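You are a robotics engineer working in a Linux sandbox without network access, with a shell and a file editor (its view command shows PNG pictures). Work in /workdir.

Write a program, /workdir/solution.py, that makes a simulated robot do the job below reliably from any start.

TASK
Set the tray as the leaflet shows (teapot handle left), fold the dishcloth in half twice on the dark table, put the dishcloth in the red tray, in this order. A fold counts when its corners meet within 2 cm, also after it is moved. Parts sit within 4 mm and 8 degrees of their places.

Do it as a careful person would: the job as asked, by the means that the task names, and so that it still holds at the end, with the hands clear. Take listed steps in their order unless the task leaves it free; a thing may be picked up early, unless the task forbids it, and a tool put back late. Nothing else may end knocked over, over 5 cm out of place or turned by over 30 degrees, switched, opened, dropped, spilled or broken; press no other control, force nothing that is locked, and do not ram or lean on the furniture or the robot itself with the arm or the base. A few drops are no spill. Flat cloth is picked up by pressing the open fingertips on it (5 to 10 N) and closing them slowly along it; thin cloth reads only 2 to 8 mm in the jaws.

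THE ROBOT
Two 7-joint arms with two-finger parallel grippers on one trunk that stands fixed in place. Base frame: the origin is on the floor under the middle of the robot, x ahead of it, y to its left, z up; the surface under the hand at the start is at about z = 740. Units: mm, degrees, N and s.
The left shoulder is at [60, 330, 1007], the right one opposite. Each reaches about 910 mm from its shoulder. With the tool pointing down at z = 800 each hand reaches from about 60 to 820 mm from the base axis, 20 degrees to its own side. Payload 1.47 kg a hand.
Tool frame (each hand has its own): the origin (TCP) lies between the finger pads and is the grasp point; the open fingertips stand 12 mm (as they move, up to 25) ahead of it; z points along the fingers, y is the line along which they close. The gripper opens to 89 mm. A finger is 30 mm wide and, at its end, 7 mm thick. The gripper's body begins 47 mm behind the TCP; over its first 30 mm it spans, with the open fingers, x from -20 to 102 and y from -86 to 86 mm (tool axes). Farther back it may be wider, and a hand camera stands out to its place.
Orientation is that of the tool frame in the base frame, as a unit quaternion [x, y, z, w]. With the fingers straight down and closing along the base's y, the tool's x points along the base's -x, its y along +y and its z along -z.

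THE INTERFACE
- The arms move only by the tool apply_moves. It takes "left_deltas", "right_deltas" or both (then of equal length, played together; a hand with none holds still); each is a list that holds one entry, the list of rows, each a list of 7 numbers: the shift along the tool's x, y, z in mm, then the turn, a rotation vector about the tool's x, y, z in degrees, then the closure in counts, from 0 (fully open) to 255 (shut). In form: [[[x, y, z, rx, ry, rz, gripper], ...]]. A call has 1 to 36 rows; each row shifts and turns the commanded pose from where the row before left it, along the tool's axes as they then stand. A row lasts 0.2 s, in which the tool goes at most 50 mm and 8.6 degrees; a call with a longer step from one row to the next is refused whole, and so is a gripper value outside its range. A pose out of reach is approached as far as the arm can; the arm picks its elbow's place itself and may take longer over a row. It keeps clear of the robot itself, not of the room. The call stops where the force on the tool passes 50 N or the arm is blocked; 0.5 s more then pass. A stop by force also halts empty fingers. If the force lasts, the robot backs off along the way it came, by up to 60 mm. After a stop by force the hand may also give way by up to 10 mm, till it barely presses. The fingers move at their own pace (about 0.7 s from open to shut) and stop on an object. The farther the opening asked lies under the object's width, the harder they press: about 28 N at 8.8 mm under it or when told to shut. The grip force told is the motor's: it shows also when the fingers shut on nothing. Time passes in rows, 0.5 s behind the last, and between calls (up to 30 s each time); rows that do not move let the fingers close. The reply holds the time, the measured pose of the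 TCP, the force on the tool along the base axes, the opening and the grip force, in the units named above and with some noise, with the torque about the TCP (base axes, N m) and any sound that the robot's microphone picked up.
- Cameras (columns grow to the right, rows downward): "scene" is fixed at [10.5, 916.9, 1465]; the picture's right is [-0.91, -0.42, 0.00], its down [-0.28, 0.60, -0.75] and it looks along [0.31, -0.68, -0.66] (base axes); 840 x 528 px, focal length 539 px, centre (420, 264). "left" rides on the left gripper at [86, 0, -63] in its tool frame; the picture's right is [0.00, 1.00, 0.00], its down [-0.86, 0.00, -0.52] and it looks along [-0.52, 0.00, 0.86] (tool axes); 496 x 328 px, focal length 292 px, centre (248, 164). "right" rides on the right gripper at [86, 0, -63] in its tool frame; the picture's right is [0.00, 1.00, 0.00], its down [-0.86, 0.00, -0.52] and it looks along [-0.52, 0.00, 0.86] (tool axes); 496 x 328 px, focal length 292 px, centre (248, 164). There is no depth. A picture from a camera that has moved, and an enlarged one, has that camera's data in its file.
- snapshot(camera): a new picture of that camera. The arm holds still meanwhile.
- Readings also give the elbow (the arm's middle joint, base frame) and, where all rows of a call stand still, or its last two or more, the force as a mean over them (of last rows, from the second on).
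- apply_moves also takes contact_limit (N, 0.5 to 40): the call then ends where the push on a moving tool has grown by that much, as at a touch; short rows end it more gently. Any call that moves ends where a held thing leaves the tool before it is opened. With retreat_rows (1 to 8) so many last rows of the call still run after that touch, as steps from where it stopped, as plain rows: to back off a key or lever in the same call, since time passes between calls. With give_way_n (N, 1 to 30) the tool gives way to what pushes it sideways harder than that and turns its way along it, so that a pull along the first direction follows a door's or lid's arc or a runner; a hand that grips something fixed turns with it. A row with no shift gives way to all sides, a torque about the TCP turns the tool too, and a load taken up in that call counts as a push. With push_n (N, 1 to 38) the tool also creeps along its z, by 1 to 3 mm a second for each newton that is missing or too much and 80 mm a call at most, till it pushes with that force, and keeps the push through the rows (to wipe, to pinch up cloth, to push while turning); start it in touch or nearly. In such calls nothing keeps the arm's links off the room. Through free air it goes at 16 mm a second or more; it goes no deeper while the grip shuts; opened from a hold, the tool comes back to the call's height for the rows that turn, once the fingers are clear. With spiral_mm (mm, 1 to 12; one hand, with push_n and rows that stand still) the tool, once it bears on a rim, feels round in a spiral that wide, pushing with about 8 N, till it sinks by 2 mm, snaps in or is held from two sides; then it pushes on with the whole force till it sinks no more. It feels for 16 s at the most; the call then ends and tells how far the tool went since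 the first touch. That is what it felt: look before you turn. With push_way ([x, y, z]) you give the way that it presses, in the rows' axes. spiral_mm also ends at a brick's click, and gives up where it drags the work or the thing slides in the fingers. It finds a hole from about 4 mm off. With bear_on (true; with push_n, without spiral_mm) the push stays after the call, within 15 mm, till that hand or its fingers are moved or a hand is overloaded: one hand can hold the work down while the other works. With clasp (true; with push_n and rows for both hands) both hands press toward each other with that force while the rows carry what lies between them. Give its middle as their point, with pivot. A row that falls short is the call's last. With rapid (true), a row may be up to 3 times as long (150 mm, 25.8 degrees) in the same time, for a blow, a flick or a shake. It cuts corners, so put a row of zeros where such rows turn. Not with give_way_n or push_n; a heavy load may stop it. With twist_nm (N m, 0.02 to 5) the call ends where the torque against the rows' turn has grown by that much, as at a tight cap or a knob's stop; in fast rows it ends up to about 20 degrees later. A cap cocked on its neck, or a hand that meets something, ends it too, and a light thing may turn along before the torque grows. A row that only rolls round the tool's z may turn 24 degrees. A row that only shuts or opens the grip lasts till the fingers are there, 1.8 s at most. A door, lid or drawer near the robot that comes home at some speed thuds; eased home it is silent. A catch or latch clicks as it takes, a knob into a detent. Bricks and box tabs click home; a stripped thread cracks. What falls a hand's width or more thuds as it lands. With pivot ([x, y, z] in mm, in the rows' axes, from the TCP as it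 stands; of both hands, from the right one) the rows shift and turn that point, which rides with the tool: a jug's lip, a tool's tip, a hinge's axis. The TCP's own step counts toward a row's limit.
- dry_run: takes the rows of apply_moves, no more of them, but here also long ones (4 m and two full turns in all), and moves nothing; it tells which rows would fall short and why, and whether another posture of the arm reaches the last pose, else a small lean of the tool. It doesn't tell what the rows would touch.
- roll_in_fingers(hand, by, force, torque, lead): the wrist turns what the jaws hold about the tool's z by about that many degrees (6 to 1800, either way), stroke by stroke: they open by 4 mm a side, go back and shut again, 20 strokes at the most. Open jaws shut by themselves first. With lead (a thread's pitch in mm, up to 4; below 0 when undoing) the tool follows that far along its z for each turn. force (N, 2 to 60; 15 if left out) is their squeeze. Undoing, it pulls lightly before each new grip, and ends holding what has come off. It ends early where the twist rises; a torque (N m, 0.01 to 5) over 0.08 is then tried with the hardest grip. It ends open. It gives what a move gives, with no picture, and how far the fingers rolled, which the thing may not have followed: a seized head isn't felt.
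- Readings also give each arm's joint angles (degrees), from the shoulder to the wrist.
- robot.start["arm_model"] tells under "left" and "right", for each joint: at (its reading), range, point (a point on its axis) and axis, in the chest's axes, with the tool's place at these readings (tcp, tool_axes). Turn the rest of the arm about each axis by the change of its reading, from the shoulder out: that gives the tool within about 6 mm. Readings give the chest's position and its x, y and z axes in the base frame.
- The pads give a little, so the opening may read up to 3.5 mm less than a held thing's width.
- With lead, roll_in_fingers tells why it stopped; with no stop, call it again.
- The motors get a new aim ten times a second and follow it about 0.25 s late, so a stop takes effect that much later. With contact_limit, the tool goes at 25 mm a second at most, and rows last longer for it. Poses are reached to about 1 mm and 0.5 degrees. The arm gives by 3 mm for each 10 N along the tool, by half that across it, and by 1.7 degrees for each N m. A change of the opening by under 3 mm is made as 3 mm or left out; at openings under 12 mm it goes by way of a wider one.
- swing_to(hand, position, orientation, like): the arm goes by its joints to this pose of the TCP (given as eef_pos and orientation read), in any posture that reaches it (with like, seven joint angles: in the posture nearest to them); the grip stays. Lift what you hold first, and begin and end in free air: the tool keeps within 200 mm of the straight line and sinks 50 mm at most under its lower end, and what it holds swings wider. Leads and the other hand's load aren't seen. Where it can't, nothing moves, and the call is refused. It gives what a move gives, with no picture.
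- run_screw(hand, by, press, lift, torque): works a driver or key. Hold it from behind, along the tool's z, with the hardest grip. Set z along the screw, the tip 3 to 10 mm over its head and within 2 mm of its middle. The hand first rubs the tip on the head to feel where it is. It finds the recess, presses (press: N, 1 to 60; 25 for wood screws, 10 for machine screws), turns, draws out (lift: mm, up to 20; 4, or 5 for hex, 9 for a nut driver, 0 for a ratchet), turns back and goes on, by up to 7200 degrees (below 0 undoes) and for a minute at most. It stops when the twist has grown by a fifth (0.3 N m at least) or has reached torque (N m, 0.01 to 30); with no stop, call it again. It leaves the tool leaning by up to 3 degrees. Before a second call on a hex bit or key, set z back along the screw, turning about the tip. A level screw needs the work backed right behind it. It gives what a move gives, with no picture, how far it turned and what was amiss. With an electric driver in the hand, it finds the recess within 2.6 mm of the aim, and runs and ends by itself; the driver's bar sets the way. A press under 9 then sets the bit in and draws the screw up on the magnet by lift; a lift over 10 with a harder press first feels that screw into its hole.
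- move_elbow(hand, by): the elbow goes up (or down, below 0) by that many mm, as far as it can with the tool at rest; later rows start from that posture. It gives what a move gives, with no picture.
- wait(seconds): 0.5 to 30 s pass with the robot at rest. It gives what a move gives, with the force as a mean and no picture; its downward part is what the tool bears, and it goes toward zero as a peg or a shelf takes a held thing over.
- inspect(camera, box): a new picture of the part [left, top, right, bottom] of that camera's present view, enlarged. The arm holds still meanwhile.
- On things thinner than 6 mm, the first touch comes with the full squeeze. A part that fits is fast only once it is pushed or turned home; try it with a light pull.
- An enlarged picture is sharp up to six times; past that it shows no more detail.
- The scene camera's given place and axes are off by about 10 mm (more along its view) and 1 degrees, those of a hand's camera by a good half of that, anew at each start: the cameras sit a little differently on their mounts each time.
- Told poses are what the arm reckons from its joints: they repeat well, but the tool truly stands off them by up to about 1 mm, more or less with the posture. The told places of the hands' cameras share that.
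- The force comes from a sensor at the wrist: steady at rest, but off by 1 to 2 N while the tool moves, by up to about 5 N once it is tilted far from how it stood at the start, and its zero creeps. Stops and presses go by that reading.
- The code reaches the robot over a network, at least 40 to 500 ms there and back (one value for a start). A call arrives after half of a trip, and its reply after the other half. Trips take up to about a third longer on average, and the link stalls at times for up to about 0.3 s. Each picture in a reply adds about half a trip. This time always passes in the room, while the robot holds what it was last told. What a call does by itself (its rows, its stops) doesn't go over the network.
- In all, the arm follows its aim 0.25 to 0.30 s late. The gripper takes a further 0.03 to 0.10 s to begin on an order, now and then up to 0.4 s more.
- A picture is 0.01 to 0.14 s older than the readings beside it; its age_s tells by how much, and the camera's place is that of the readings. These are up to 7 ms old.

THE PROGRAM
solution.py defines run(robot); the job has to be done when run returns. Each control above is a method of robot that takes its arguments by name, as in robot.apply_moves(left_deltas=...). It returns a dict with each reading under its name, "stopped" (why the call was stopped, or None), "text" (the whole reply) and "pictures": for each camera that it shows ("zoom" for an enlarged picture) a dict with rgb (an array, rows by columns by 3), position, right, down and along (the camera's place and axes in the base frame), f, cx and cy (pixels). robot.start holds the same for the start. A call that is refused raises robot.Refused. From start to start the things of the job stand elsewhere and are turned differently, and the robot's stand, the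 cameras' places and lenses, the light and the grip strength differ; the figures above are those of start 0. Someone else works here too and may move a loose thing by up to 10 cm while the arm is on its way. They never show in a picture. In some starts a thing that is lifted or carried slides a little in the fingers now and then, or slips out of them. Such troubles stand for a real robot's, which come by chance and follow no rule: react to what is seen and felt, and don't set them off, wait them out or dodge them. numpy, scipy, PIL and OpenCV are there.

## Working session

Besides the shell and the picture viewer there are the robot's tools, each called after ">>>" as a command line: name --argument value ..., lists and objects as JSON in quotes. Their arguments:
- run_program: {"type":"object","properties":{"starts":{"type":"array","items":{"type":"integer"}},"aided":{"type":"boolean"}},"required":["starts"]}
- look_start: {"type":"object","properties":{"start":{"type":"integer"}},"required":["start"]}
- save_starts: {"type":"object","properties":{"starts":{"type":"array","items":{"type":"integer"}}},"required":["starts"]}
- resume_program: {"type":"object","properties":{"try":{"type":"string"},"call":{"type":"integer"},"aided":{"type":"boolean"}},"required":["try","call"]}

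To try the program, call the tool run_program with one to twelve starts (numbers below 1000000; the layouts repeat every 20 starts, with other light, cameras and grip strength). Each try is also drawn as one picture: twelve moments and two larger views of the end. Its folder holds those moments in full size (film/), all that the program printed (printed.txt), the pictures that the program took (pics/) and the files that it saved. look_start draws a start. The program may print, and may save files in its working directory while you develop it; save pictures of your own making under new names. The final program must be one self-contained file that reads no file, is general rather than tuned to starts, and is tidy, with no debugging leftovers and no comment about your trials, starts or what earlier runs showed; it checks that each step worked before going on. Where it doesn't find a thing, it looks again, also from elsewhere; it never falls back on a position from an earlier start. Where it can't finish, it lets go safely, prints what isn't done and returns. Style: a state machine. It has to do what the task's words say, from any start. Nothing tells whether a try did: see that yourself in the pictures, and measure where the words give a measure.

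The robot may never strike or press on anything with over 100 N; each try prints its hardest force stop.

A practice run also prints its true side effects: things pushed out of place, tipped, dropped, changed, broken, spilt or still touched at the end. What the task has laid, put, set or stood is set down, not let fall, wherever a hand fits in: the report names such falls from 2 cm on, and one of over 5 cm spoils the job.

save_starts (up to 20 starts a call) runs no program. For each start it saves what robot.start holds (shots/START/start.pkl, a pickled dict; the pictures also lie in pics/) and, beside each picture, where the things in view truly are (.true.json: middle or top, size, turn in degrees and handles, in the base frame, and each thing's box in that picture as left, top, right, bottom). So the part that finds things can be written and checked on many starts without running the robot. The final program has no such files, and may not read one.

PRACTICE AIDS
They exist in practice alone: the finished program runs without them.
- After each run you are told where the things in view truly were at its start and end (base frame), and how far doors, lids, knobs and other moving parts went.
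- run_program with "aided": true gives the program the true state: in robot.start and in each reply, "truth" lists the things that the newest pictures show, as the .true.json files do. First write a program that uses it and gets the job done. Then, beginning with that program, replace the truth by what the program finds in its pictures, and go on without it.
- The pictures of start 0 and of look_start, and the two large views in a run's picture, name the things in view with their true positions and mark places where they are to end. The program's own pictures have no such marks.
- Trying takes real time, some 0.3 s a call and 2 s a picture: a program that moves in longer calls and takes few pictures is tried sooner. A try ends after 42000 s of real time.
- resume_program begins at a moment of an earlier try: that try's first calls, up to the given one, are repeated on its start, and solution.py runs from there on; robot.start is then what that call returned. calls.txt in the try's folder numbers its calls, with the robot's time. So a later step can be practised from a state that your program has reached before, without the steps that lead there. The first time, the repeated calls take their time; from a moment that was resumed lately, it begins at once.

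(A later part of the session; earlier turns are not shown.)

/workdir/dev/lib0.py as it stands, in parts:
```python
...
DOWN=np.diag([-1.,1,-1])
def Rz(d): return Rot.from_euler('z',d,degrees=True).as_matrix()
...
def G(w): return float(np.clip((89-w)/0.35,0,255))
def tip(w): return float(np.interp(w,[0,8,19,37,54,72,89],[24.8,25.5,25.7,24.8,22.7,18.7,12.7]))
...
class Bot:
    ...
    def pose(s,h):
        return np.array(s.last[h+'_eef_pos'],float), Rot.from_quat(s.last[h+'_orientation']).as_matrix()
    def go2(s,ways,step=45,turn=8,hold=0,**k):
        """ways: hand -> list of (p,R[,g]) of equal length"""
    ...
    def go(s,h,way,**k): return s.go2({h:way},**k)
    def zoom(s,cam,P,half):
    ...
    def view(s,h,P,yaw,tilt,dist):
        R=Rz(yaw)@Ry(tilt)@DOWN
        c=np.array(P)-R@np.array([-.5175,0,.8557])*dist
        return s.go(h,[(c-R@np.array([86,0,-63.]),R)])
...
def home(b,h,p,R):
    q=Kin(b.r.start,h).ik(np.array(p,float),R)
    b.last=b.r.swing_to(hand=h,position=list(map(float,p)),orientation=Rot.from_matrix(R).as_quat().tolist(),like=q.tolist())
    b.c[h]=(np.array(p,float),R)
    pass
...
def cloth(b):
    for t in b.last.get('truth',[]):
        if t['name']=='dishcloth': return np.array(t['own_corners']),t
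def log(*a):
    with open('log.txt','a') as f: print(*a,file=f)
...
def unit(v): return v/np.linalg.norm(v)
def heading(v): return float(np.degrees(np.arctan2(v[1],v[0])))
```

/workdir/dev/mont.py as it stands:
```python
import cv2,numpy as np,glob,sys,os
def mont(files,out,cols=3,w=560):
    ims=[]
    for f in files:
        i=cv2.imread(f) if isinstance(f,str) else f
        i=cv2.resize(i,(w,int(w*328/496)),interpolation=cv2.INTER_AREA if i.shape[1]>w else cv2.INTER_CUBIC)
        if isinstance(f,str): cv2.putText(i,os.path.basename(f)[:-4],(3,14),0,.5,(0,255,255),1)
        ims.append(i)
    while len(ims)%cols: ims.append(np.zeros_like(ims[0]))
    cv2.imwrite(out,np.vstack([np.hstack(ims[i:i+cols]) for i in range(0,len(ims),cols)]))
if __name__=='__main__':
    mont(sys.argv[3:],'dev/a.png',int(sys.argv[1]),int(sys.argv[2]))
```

View /workdir/dev/a.png

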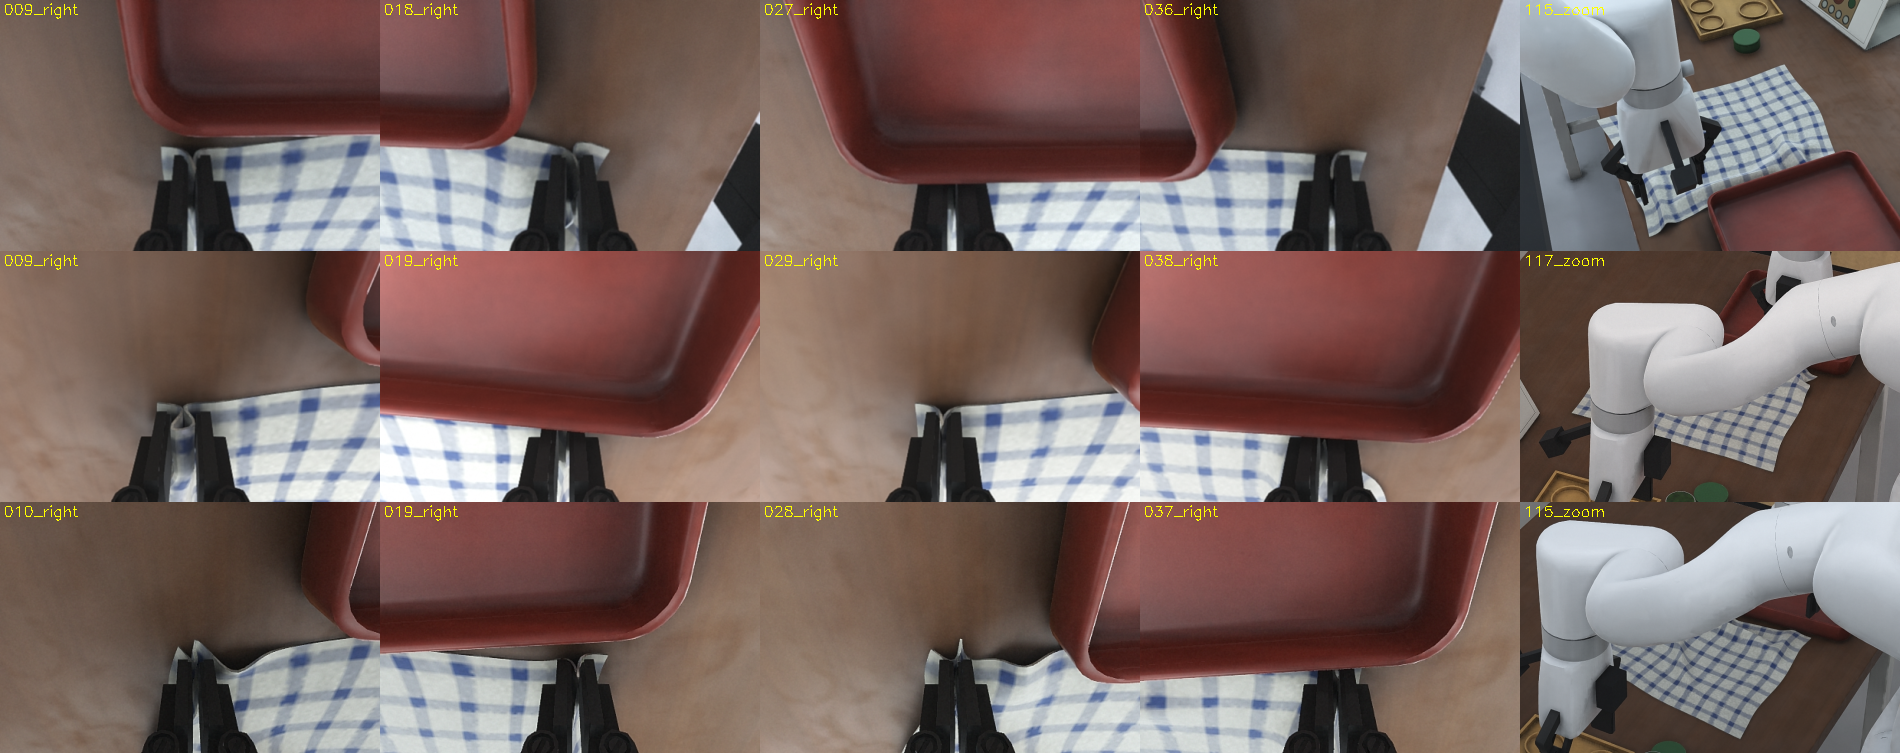

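```bash
cd /workdir; cat > dev/e3.py <<'E'
def run(robot):
    b=Bot(robot)
    key=round(robot.start['left_eef_pos'][0])
    #            W  tail iny zend tilt open diag
    par={392:(30,5,15,12,0,80,0),386:(30,5,15,25,25,80,0),466:(40,8,15,20,0,89,0),442:(24,4,15,10,0,60,0),407:(30,18,0,15,0,80,1),420:(30,5,15,12,0,80,2)}[key]
    W,tail,iny,zend,tilt,wo,diag=par; H=110
    log('PARAM',key,par)
    C,t=cloth(b); C0=C
    home(b,'right',[420,C[:,1].min()-50,1000],Rz(120)@DOWN)
    home(b,'left',[420,C[:,1].max()+150,1000],Rz(120)@DOWN)
    ix=C[:,0].argsort(); n=ix[:2][C[ix[:2],1].argsort()]; f=ix[2:][C[ix[2:],1].argsort()]
    NR,NL=C[n]; FR,FL=C[f]
    ex=unit((FL-NL)*[1,1,0]); ey=np.cross(Z,ex)
    R={h:Rz(90+heading(ex))@DOWN for h in b.g}
    inx=W/2+tail
    if diag==1:
        inx=iny=inx/2**.5; R={'left':Rz(45+heading(ex))@DOWN,'right':Rz(135+heading(ex))@DOWN}
    if diag==2:
        inx,iny=3,inx; R={h:Rz(180+heading(ex))@DOWN for h in b.g}
    P={'left':NL+ex*inx-ey*iny,'right':NR+ex*inx+ey*iny}
    def at(D,z): return {h:np.r_[D[h][:2],z] for h in D}
    b.go2({h:[(at(P,900)[h],R[h],G(W)),(at(P,775)[h],R[h]),(at(P,744+tip(W))[h],R[h])] for h in P},hold=1)
    def pics(tag,sc=True,hand=False):
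        if sc: b.zoom('scene',(NL+FR)/2+[0,0,50],190)
        if hand: robot.snapshot(camera='right')
        b.last=robot.wait(seconds=.5); c=cloth(b)[0]; r=b.last
        log(tag,'NR NL FR FL',c[np.r_[n,f]].astype(int).tolist(),'w',r['left_gripper_width'],r['right_gripper_width'],r['left_finger_force'],r['right_finger_force'],'err',(c[n]-c[f]).astype(int).tolist())
        return c
    r0=b.last
    r=b.go2({h:[(None,None,None,3)] for h in P},push_n=10,bear_on=True)
    log('bal',[round((R[h].T@(np.array(r[h+'_ft_torque'])-r0[h+'_ft_torque']))[0]/(10*(W+7)/2000),2) for h in P])
    b.go2({h:[(None,None,G(14),2),(None,None,255,1),(None,None,255,2)] for h in P},push_n=10)
    b.go2({h:[(at(P,785)[h],R[h])] for h in P},step=15,hold=1)
    for h in P: b.c[h]=(b.pose(h)[0],b.c[h][1])
    c=pics('lifted',False,True)
    back=max(20,c[f][:,0].max()-560)
    P={h:P[h]-ex*back for h in P}
    b.go2({h:[(at(P,790)[h],R[h])] for h in P},step=15,hold=1)
    c=pics('dragged',False); FR,FL=c[f]
    Q={'left':FL-ex*inx-ey*iny,'right':FR-ex*inx+ey*iny}
    def arc(f):
        o={}
        for h in P:
            T=Rot.from_rotvec(ey*tilt*f,degrees=True).as_matrix()@R[h]
            o[h]=(P[h]+(Q[h]-P[h])*(1-np.cos(f*np.pi))/2+Z*(zend*f+H*np.sin(f*np.pi))-T[:,2]*25,T)
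        return o
    b.go2({h:[arc(f)[h] for f in (.15,.25,.35,.5,.65,.8,.9,1)] for h in P},step=20); pics('end',False,True)
    b.go2({h:[(None,None,G(wo),1),(None,None,None,3)] for h in P}); pics('open',False,True)
    b.go2({h:[(at(Q,900)[h],R[h])] for h in P},step=20); pics('up',False)
    b.go('left',[([400,300,1000],None)])
    b.view('right',(FR+FL)/2-ex*85,90,25,330); robot.snapshot(camera='right')
E
cat dev/lib0.py dev/e3.py > solution.py
```

```text
(no output)
```

>>> run_program --starts '[9,11,8,10,17,1]' --aided true

```text
start 9: the program ran to its end; ended at 39 s after 21 calls; force stops 0; side effects: none; picture: runs/009_start9/film.png
truly, at the start (base frame, mm): clay teapot middle [340.0, 283.0, 772.0], turned -3.0 degrees; tea strainer middle [321.0, 150.0, 758.0], turned 110.0 degrees; teapot lid middle [314.0, 62.0, 756.0], turned 93.0 degrees; green tea caddy middle [405.0, 152.0, 775.0], turned 87.0 degrees; caddy lid middle [400.0, 66.0, 750.0], turned 94.0 degrees; tasting cup middle [390.0, 400.0, 765.0], turned 94.0 degrees; tasting cup middle [598.0, 442.0, 765.0], turned -101.0 degrees; tasting cup middle [514.0, 423.0, 765.0], turned -13.0 degrees; tasting cup middle [469.0, 545.0, 765.0], turned -31.0 degrees; dishcloth middle [436.0, -135.0, 741.0], its own corners [[254.0, 0.0, 741.0], [266.0, -273.0, 741.0], [609.0, -264.0, 741.0], [597.0, 9.0, 742.0]], 100% lying open; dark table top [580.0, 0.0, 740.0], turned -90.0 degrees; towel basket top [450.0, -400.0, 745.0], turned -90.0 degrees; bamboo tea tray middle [535.0, 225.0, 748.0], turned -90.0 degrees
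truly, at the end (base frame, mm): clay teapot middle [340.0, 283.0, 772.0], turned -3.0 degrees; tea strainer middle [321.0, 150.0, 758.0], turned 110.0 degrees; teapot lid middle [314.0, 62.0, 756.0], turned 93.0 degrees; green tea caddy middle [405.0, 152.0, 775.0], turned 87.0 degrees; caddy lid middle [400.0, 66.0, 750.0], turned 94.0 degrees; tasting cup middle [390.0, 400.0, 765.0], turned 94.0 degrees; tasting cup middle [598.0, 442.0, 765.0], turned -101.0 degrees; tasting cup middle [514.0, 423.0, 765.0], turned -13.0 degrees; tasting cup middle [469.0, 545.0, 765.0], turned -31.0 degrees; dishcloth middle [472.0, -170.0, 746.0], its own corners [[335.0, -182.0, 741.0], [520.0, -291.0, 741.0], [559.0, -290.0, 741.0], [563.0, -16.0, 742.0]], 54% lying open; dark table top [580.0, 0.0, 740.0], turned -90.0 degrees; towel basket top [450.0, -400.0, 745.0], turned -90.0 degrees; bamboo tea tray middle [535.0, 225.0, 748.0], turned -90.0 degrees; red tray middle [450.0, -400.0, 755.0], turned -90.0 degrees; tea tray leaflet middle [794.0, 179.0, 873.0], turned -96.0 degrees

start 11: the program ran to its end; ended at 40 s after 21 calls; force stops 0; side effects: none; picture: runs/009_start11/film.png
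truly, at the start (base frame, mm): clay teapot middle [415.0, 356.0, 772.0], turned -3.0 degrees; tea strainer middle [331.0, 190.0, 758.0], turned 95.0 degrees; teapot lid middle [345.0, 109.0, 756.0], turned 84.0 degrees; green tea caddy middle [442.0, 223.0, 775.0], turned 100.0 degrees; caddy lid middle [576.0, 94.0, 750.0], turned 160.0 degrees; tasting cup middle [613.0, 477.0, 765.0], turned -10.0 degrees; tasting cup middle [518.0, 539.0, 765.0], turned 152.0 degrees; tasting cup middle [681.0, 586.0, 765.0], turned -40.0 degrees; tasting cup middle [411.0, 516.0, 765.0], turned 85.0 degrees; dishcloth middle [469.0, -90.0, 741.0], its own corners [[296.0, 56.0, 741.0], [292.0, -218.0, 741.0], [634.0, -228.0, 741.0], [638.0, 45.0, 742.0]], 100% lying open; dark table top [630.0, 50.0, 740.0], turned -90.0 degrees; towel basket top [500.0, -350.0, 745.0], turned -90.0 degrees; bamboo tea tray middle [585.0, 275.0, 748.0], turned -90.0 degrees
truly, at the end (base frame, mm): clay teapot middle [415.0, 356.0, 772.0], turned -3.0 degrees; tea strainer middle [331.0, 190.0, 758.0], turned 95.0 degrees; teapot lid middle [345.0, 109.0, 756.0], turned 84.0 degrees; green tea caddy middle [442.0, 223.0, 775.0], turned 100.0 degrees; caddy lid middle [576.0, 94.0, 750.0], turned 160.0 degrees; tasting cup middle [613.0, 477.0, 765.0], turned -10.0 degrees; tasting cup middle [518.0, 539.0, 765.0], turned 152.0 degrees; tasting cup middle [681.0, 586.0, 765.0], turned -40.0 degrees; tasting cup middle [411.0, 516.0, 765.0], turned 85.0 degrees; dishcloth middle [465.0, -89.0, 741.0], its own corners [[294.0, 50.0, 741.0], [291.0, -212.0, 741.0], [629.0, -227.0, 741.0], [632.0, 47.0, 742.0]], 100% lying open; dark table top [630.0, 50.0, 740.0], turned -90.0 degrees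; towel basket top [500.0, -350.0, 745.0], turned -90.0 degrees; bamboo tea tray middle [585.0, 275.0, 748.0], turned -90.0 degrees; red tray middle [500.0, -350.0, 755.0], turned -90.0 degrees; tea tray leaflet middle [826.0, 205.0, 873.0], turned -78.0 degrees

start 8: the program ran to its end; ended at 48 s after 21 calls; force stops 0; side effects: none; picture: runs/009_start8/film.png
truly, at the start (base frame, mm): clay teapot middle [324.0, 327.0, 772.0], turned -3.0 degrees; tea strainer middle [302.0, 192.0, 758.0], turned 75.0 degrees; teapot lid middle [299.0, 106.0, 756.0], turned 96.0 degrees; green tea caddy middle [401.0, 210.0, 775.0], turned 91.0 degrees; caddy lid middle [417.0, 93.0, 750.0], turned -84.0 degrees; tasting cup middle [323.0, 465.0, 765.0], turned 72.0 degrees; tasting cup middle [492.0, 542.0, 765.0], turned -27.0 degrees; tasting cup middle [629.0, 555.0, 765.0], turned 134.0 degrees; tasting cup middle [429.0, 456.0, 765.0], turned -8.0 degrees; dishcloth middle [425.0, -88.0, 741.0], its own corners [[251.0, 57.0, 741.0], [248.0, -217.0, 741.0], [591.0, -227.0, 741.0], [594.0, 47.0, 742.0]], 100% lying open; dark table top [580.0, 50.0, 740.0], turned -90.0 degrees; towel basket top [450.0, -350.0, 745.0], turned -90.0 degrees; bamboo tea tray middle [535.0, 275.0, 748.0], turned -90.0 degrees; tea tray leaflet middle [762.0, 263.0, 873.0], turned -84.0 degrees; red tray middle [450.0, -350.0, 755.0], turned -90.0 degrees
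truly, at the end (base frame, mm): clay teapot middle [324.0, 327.0, 772.0], turned -3.0 degrees; tea strainer middle [302.0, 192.0, 758.0], turned 75.0 degrees; teapot lid middle [299.0, 106.0, 756.0], turned 96.0 degrees; green tea caddy middle [401.0, 210.0, 775.0], turned 91.0 degrees; caddy lid middle [417.0, 93.0, 750.0], turned -84.0 degrees; tasting cup middle [323.0, 465.0, 765.0], turned 72.0 degrees; tasting cup middle [492.0, 542.0, 765.0], turned -27.0 degrees; tasting cup middle [629.0, 555.0, 765.0], turned 134.0 degrees; tasting cup middle [429.0, 456.0, 765.0], turned -8.0 degrees; dishcloth middle [467.0, -122.0, 746.0], its own corners [[325.0, -114.0, 741.0], [509.0, -246.0, 744.0], [546.0, -249.0, 741.0], [572.0, 21.0, 742.0]], 56% lying open; dark table top [580.0, 50.0, 740.0], turned -90.0 degrees; bamboo tea tray middle [535.0, 275.0, 748.0], turned -90.0 degrees; red tray middle [450.0, -350.0, 755.0], turned -90.0 degrees; tea tray leaflet middle [762.0, 263.0, 873.0], turned -84.0 degrees

start 10: the program ran to its end; ended at 43 s after 21 calls; force stops 0; side effects: none; picture: runs/009_start10/film.png
truly, at the start (base frame, mm): clay teapot middle [274.0, 381.0, 772.0], turned -10.0 degrees; tea strainer middle [231.0, 251.0, 758.0], turned 99.0 degrees; teapot lid middle [244.0, 170.0, 756.0], turned 87.0 degrees; green tea caddy middle [549.0, 506.0, 775.0], turned -78.0 degrees; caddy lid middle [341.0, 224.0, 750.0], turned 95.0 degrees; tasting cup middle [314.0, 514.0, 765.0], turned -79.0 degrees; tasting cup middle [650.0, 605.0, 765.0], turned -61.0 degrees; tasting cup middle [459.0, 543.0, 765.0], turned 46.0 degrees; tasting cup middle [344.0, 623.0, 765.0], turned 60.0 degrees; dishcloth middle [428.0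, -33.0, 741.0], its own corners [[243.0, 98.0, 741.0], [261.0, -175.0, 741.0], [604.0, -158.0, 741.0], [586.0, 115.0, 742.0]], 100% lying open; dark table top [530.0, 100.0, 740.0], turned -90.0 degrees; towel basket top [400.0, -300.0, 745.0], turned -90.0 degrees; bamboo tea tray middle [485.0, 325.0, 748.0], turned -90.0 degrees; tea tray leaflet middle [721.0, 326.0, 873.0], turned -96.0 degrees; red tray middle [400.0, -300.0, 755.0], turned -90.0 degrees
truly, at the end (base frame, mm): clay teapot middle [274.0, 381.0, 772.0], turned -10.0 degrees; tea strainer middle [231.0, 251.0, 758.0], turned 99.0 degrees; teapot lid middle [244.0, 170.0, 756.0], turned 87.0 degrees; green tea caddy middle [549.0, 506.0, 775.0], turned -78.0 degrees; caddy lid middle [341.0, 224.0, 750.0], turned 95.0 degrees; tasting cup middle [314.0, 514.0, 765.0], turned -79.0 degrees; tasting cup middle [650.0, 605.0, 765.0], turned -61.0 degrees; tasting cup middle [459.0, 543.0, 765.0], turned 46.0 degrees; tasting cup middle [344.0, 623.0, 765.0], turned 60.0 degrees; dishcloth middle [425.0, -33.0, 741.0], its own corners [[245.0, 97.0, 741.0], [259.0, -173.0, 741.0], [601.0, -158.0, 741.0], [583.0, 115.0, 742.0]], 100% lying open; dark table top [530.0, 100.0, 740.0], turned -90.0 degrees; towel basket top [400.0, -300.0, 745.0], turned -90.0 degrees; bamboo tea tray middle [485.0, 325.0, 748.0], turned -90.0 degrees; tea tray leaflet middle [721.0, 326.0, 873.0], turned -96.0 degrees; red tray middle [400.0, -300.0, 755.0], turned -90.0 degrees

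start 17: the program ran to its end; ended at 39 s after 21 calls; force stops 0; side effects: none; picture: runs/009_start17/film.png
truly, at the start (base frame, mm): clay teapot middle [321.0, 373.0, 772.0], turned 178.0 degrees; tea strainer middle [252.0, 240.0, 758.0], turned 30.0 degrees; teapot lid middle [259.0, 61.0, 756.0], turned 88.0 degrees; green tea caddy middle [300.0, 145.0, 775.0], turned 61.0 degrees; caddy lid middle [342.0, 68.0, 750.0], turned 90.0 degrees; tasting cup middle [366.0, 505.0, 765.0], turned -35.0 degrees; tasting cup middle [478.0, 514.0, 765.0], turned -155.0 degrees; tasting cup middle [460.0, 422.0, 765.0], turned -156.0 degrees; tasting cup middle [706.0, 375.0, 765.0], turned 77.0 degrees; dishcloth middle [437.0, -130.0, 741.0], its own corners [[260.0, 12.0, 741.0], [261.0, -261.0, 741.0], [605.0, -265.0, 741.0], [603.0, 9.0, 742.0]], 100% lying open; dark table top [530.0, 0.0, 740.0], turned -90.0 degrees; towel basket top [400.0, -400.0, 745.0], turned -90.0 degrees; bamboo tea tray middle [485.0, 225.0, 748.0], turned -90.0 degrees; tea tray leaflet middle [718.0, 90.0, 873.0], turned -96.0 degrees; red tray middle [400.0, -400.0, 755.0], turned -90.0 degrees
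truly, at the end (base frame, mm): clay teapot middle [321.0, 373.0, 772.0], turned 178.0 degrees; tea strainer middle [252.0, 240.0, 758.0], turned 30.0 degrees; teapot lid middle [259.0, 61.0, 756.0], turned 88.0 degrees; green tea caddy middle [300.0, 145.0, 775.0], turned 61.0 degrees; caddy lid middle [342.0, 68.0, 750.0], turned 90.0 degrees; tasting cup middle [366.0, 505.0, 765.0], turned -35.0 degrees; tasting cup middle [478.0, 514.0, 765.0], turned -155.0 degrees; tasting cup middle [460.0, 422.0, 765.0], turned -156.0 degrees; tasting cup middle [706.0, 375.0, 765.0], turned 77.0 degrees; dishcloth middle [435.0, -130.0, 741.0], its own corners [[267.0, 4.0, 741.0], [266.0, -256.0, 741.0], [601.0, -265.0, 741.0], [599.0, 8.0, 742.0]], 100% lying open; dark table top [530.0, 0.0, 740.0], turned -90.0 degrees; towel basket top [400.0, -400.0, 745.0], turned -90.0 degrees; bamboo tea tray middle [485.0, 225.0, 748.0], turned -90.0 degrees; tea tray leaflet middle [718.0, 90.0, 873.0], turned -96.0 degrees; red tray middle [400.0, -400.0, 755.0], turned -90.0 degrees

start 1: the program ran to its end; ended at 44 s after 21 calls; force stops 0; side effects: none; picture: runs/009_start1/film.png
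truly, at the start (base frame, mm): clay teapot middle [367.0, 294.0, 772.0], turned 1.0 degrees; tea strainer middle [361.0, 162.0, 758.0], turned 104.0 degrees; teapot lid middle [327.0, 77.0, 756.0], turned 90.0 degrees; green tea caddy middle [452.0, 164.0, 775.0], turned 94.0 degrees; caddy lid middle [431.0, 60.0, 750.0], turned 97.0 degrees; tasting cup middle [380.0, 542.0, 765.0], turned 46.0 degrees; tasting cup middle [772.0, 397.0, 765.0], turned 54.0 degrees; tasting cup middle [527.0, 416.0, 765.0], turned 47.0 degrees; tasting cup middle [376.0, 451.0, 765.0], turned -14.0 degrees; dishcloth middle [466.0, -130.0, 741.0], its own corners [[286.0, 7.0, 741.0], [295.0, -266.0, 741.0], [638.0, -261.0, 741.0], [629.0, 12.0, 742.0]], 100% lying open; dark table top [630.0, 0.0, 740.0], turned -90.0 degrees; towel basket top [500.0, -400.0, 745.0], turned -90.0 degrees; bamboo tea tray middle [585.0, 225.0, 748.0], turned -90.0 degrees; red tray middle [500.0, -400.0, 755.0], turned -90.0 degrees
truly, at the end (base frame, mm): clay teapot middle [367.0, 294.0, 772.0], turned 1.0 degrees; tea strainer middle [361.0, 162.0, 758.0], turned 104.0 degrees; teapot lid middle [327.0, 77.0, 756.0], turned 90.0 degrees; green tea caddy middle [452.0, 164.0, 775.0], turned 94.0 degrees; caddy lid middle [431.0, 60.0, 750.0], turned 97.0 degrees; tasting cup middle [380.0, 542.0, 765.0], turned 46.0 degrees; tasting cup middle [772.0, 397.0, 765.0], turned 54.0 degrees; tasting cup middle [527.0, 416.0, 765.0], turned 47.0 degrees; tasting cup middle [376.0, 451.0, 765.0], turned -14.0 degrees; dishcloth middle [459.0, -128.0, 741.0], its own corners [[282.0, 1.0, 741.0], [295.0, -262.0, 741.0], [632.0, -256.0, 741.0], [617.0, 18.0, 742.0]], 100% lying open; dark table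 top [630.0, 0.0, 740.0], turned -90.0 degrees; towel basket top [500.0, -400.0, 745.0], turned -90.0 degrees; bamboo tea tray middle [585.0, 225.0, 748.0], turned -90.0 degrees; red tray middle [500.0, -400.0, 755.0], turned -90.0 degrees; tea tray leaflet middle [824.0, 121.0, 873.0], turned -94.0 degrees
```

```bash
cd /workdir; cat runs/009*/log.txt | grep -v SHORT; python3 dev/mont.py 4 440 $(ls runs/009*/pics/*.png | grep -v 000_)
```

```text
PARAM 420 (30, 5, 15, 12, 0, 80, 2)
bal [np.float64(0.49), np.float64(0.05)]
lifted NR NL FR FL [[295, -262, 741], [282, 1, 741], [632, -256, 741], [617, 18, 742]] w 0.0 0.0 20.6 23.0 err [[-337, -6, 0], [-335, -17, -1]]
dragged NR NL FR FL [[295, -262, 741], [282, 1, 741], [632, -256, 741], [617, 18, 742]] w 0.0 0.0 20.7 22.7 err [[-337, -6, 0], [-335, -17, -1]]
end NR NL FR FL [[295, -262, 741], [282, 1, 741], [632, -256, 741], [617, 18, 742]] w 0.0 0.0 19.6 23.3 err [[-337, -6, 0], [-335, -17, -1]]
open NR NL FR FL [[295, -262, 741], [282, 1, 741], [632, -256, 741], [617, 18, 742]] w 80.0 79.6 0.0 0.0 err [[-337, -6, 0], [-335, -17, -1]]
up NR NL FR FL [[295, -262, 741], [282, 1, 741], [632, -256, 741], [617, 18, 742]] w 80.0 79.6 0.0 0.1 err [[-337, -6, 0], [-335, -17, -1]]
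PARAM 442 (24, 4, 15, 10, 0, 60, 0)
bal [np.float64(-0.41), np.float64(-0.45)]
lifted NR NL FR FL [[259, -173, 741], [245, 97, 741], [601, -158, 741], [583, 115, 742]] w 0.0 0.0 21.0 21.8 err [[-342, -15, 0], [-338, -18, -1]]
dragged NR NL FR FL [[259, -173, 741], [245, 97, 741], [601, -158, 741], [583, 115, 742]] w 0.0 0.0 20.6 21.3 err [[-342, -15, 0], [-338, -18, -1]]
end NR NL FR FL [[259, -173, 741], [245, 97, 741], [601, -158, 741], [583, 115, 742]] w 0.0 0.0 21.1 21.9 err [[-342, -15, 0], [-338, -18, -1]]
open NR NL FR FL [[259, -173, 741], [245, 97, 741], [601, -158, 741], [583, 115, 742]] w 59.9 59.9 0.1 0.0 err [[-342, -15, 0], [-338, -18, -1]]
up NR NL FR FL [[259, -173, 741], [245, 97, 741], [601, -158, 741], [583, 115, 742]] w 59.9 59.9 0.0 0.1 err [[-342, -15, 0], [-338, -18, -1]]
PARAM 386 (30, 5, 15, 25, 25, 80, 0)
bal [np.float64(-0.61), np.float64(-0.9)]
lifted NR NL FR FL [[291, -212, 741], [294, 50, 741], [629, -227, 741], [632, 47, 742]] w 0.0 0.0 22.7 23.2 err [[-338, 15, 0], [-338, 3, -1]]
dragged NR NL FR FL [[291, -212, 741], [294, 50, 741], [629, -227, 741], [632, 47, 742]] w 0.0 0.0 22.6 23.0 err [[-338, 15, 0], [-338, 3, -1]]
end NR NL FR FL [[291, -212, 741], [294, 50, 741], [629, -227, 741], [632, 47, 742]] w 0.0 0.0 22.9 23.2 err [[-338, 15, 0], [-338, 3, -1]]
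open NR NL FR FL [[291, -212, 741], [294, 50, 741], [629, -227, 741], [632, 47, 742]] w 79.9 79.9 0.0 0.0 err [[-338, 15, 0], [-338, 3, -1]]
up NR NL FR FL [[291, -212, 741], [294, 50, 741], [629, -227, 741], [632, 47, 742]] w 79.9 79.9 0.0 0.0 err [[-338, 15, 0], [-338, 3, -1]]
PARAM 407 (30, 18, 0, 15, 0, 80, 1)
bal [np.float64(-1.23), np.float64(-1.15)]
lifted NR NL FR FL [[266, -256, 741], [267, 4, 741], [601, -265, 741], [599, 8, 742]] w 0.0 0.0 19.7 19.8 err [[-335, 9, 0], [-332, -4, -1]]
dragged NR NL FR FL [[266, -256, 741], [267, 4, 741], [601, -265, 741], [599, 8, 742]] w 0.0 0.0 19.6 19.9 err [[-335, 9, 0], [-332, -4, -1]]
end NR NL FR FL [[266, -256, 741], [267, 4, 741], [601, -265, 741], [599, 8, 742]] w 0.0 0.0 20.0 19.4 err [[-335, 9, 0], [-332, -4, -1]]
open NR NL FR FL [[266, -256, 741], [267, 4, 741], [601, -265, 741], [599, 8, 742]] w 80.1 80.1 0.0 0.0 err [[-335, 9, 0], [-332, -4, -1]]
up NR NL FR FL [[266, -256, 741], [267, 4, 741], [601, -265, 741], [599, 8, 742]] w 80.1 80.1 0.0 0.0 err [[-335, 9, 0], [-332, -4, -1]]
PARAM 466 (40, 8, 15, 20, 0, 89, 0)
bal [np.float64(-0.7), np.float64(-0.54)]
lifted NR NL FR FL [[261, -208, 746], [247, 45, 741], [573, -241, 741], [587, 32, 742]] w 0.0 2.1 22.5 28.6 err [[-312, 33, 5], [-340, 13, -1]]
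dragged NR NL FR FL [[236, -206, 754], [235, 44, 741], [546, -249, 741], [574, 20, 742]] w 0.0 2.1 22.8 28.0 err [[-310, 43, 13], [-339, 24, -1]]
end NR NL FR FL [[505, -236, 751], [325, -114, 741], [545, -249, 741], [572, 21, 742]] w 0.0 2.1 22.5 27.3 err [[-40, 13, 10], [-247, -135, -1]]
open NR NL FR FL [[509, -246, 744], [325, -114, 741], [546, -249, 741], [572, 21, 742]] w 88.9 88.4 0.0 0.1 err [[-37, 3, 3], [-247, -135, -1]]
up NR NL FR FL [[509, -246, 744], [325, -114, 741], [546, -249, 741], [572, 21, 742]] w 88.9 88.4 0.0 0.1 err [[-37, 3, 3], [-247, -135, -1]]
PARAM 392 (30, 5, 15, 12, 0, 80, 0)
bal [np.float64(-0.52), np.float64(-1.52)]
lifted NR NL FR FL [[283, -269, 751], [245, -13, 741], [589, -271, 741], [581, 3, 742]] w 0.0 2.5 15.4 27.7 err [[-306, 2, 10], [-336, -16, -1]]
dragged NR NL FR FL [[257, -269, 760], [231, -15, 741], [558, -290, 741], [567, -16, 742]] w 0.0 2.5 16.6 27.6 err [[-301, 21, 19], [-336, 1, -1]]
end NR NL FR FL [[537, -286, 748], [335, -182, 741], [559, -290, 741], [563, -16, 742]] w 0.0 2.5 16.4 28.0 err [[-22, 4, 7], [-228, -166, -1]]
open NR NL FR FL [[520, -291, 741], [335, -182, 741], [559, -290, 741], [563, -16, 742]] w 80.0 79.7 0.0 0.1 err [[-39, -1, 0], [-228, -166, -1]]
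up NR NL FR FL [[520, -291, 741], [335, -182, 741], [559, -290, 741], [563, -16, 742]] w 80.0 79.7 0.1 0.1 err [[-39, -1, 0], [-228, -166, -1]]
```

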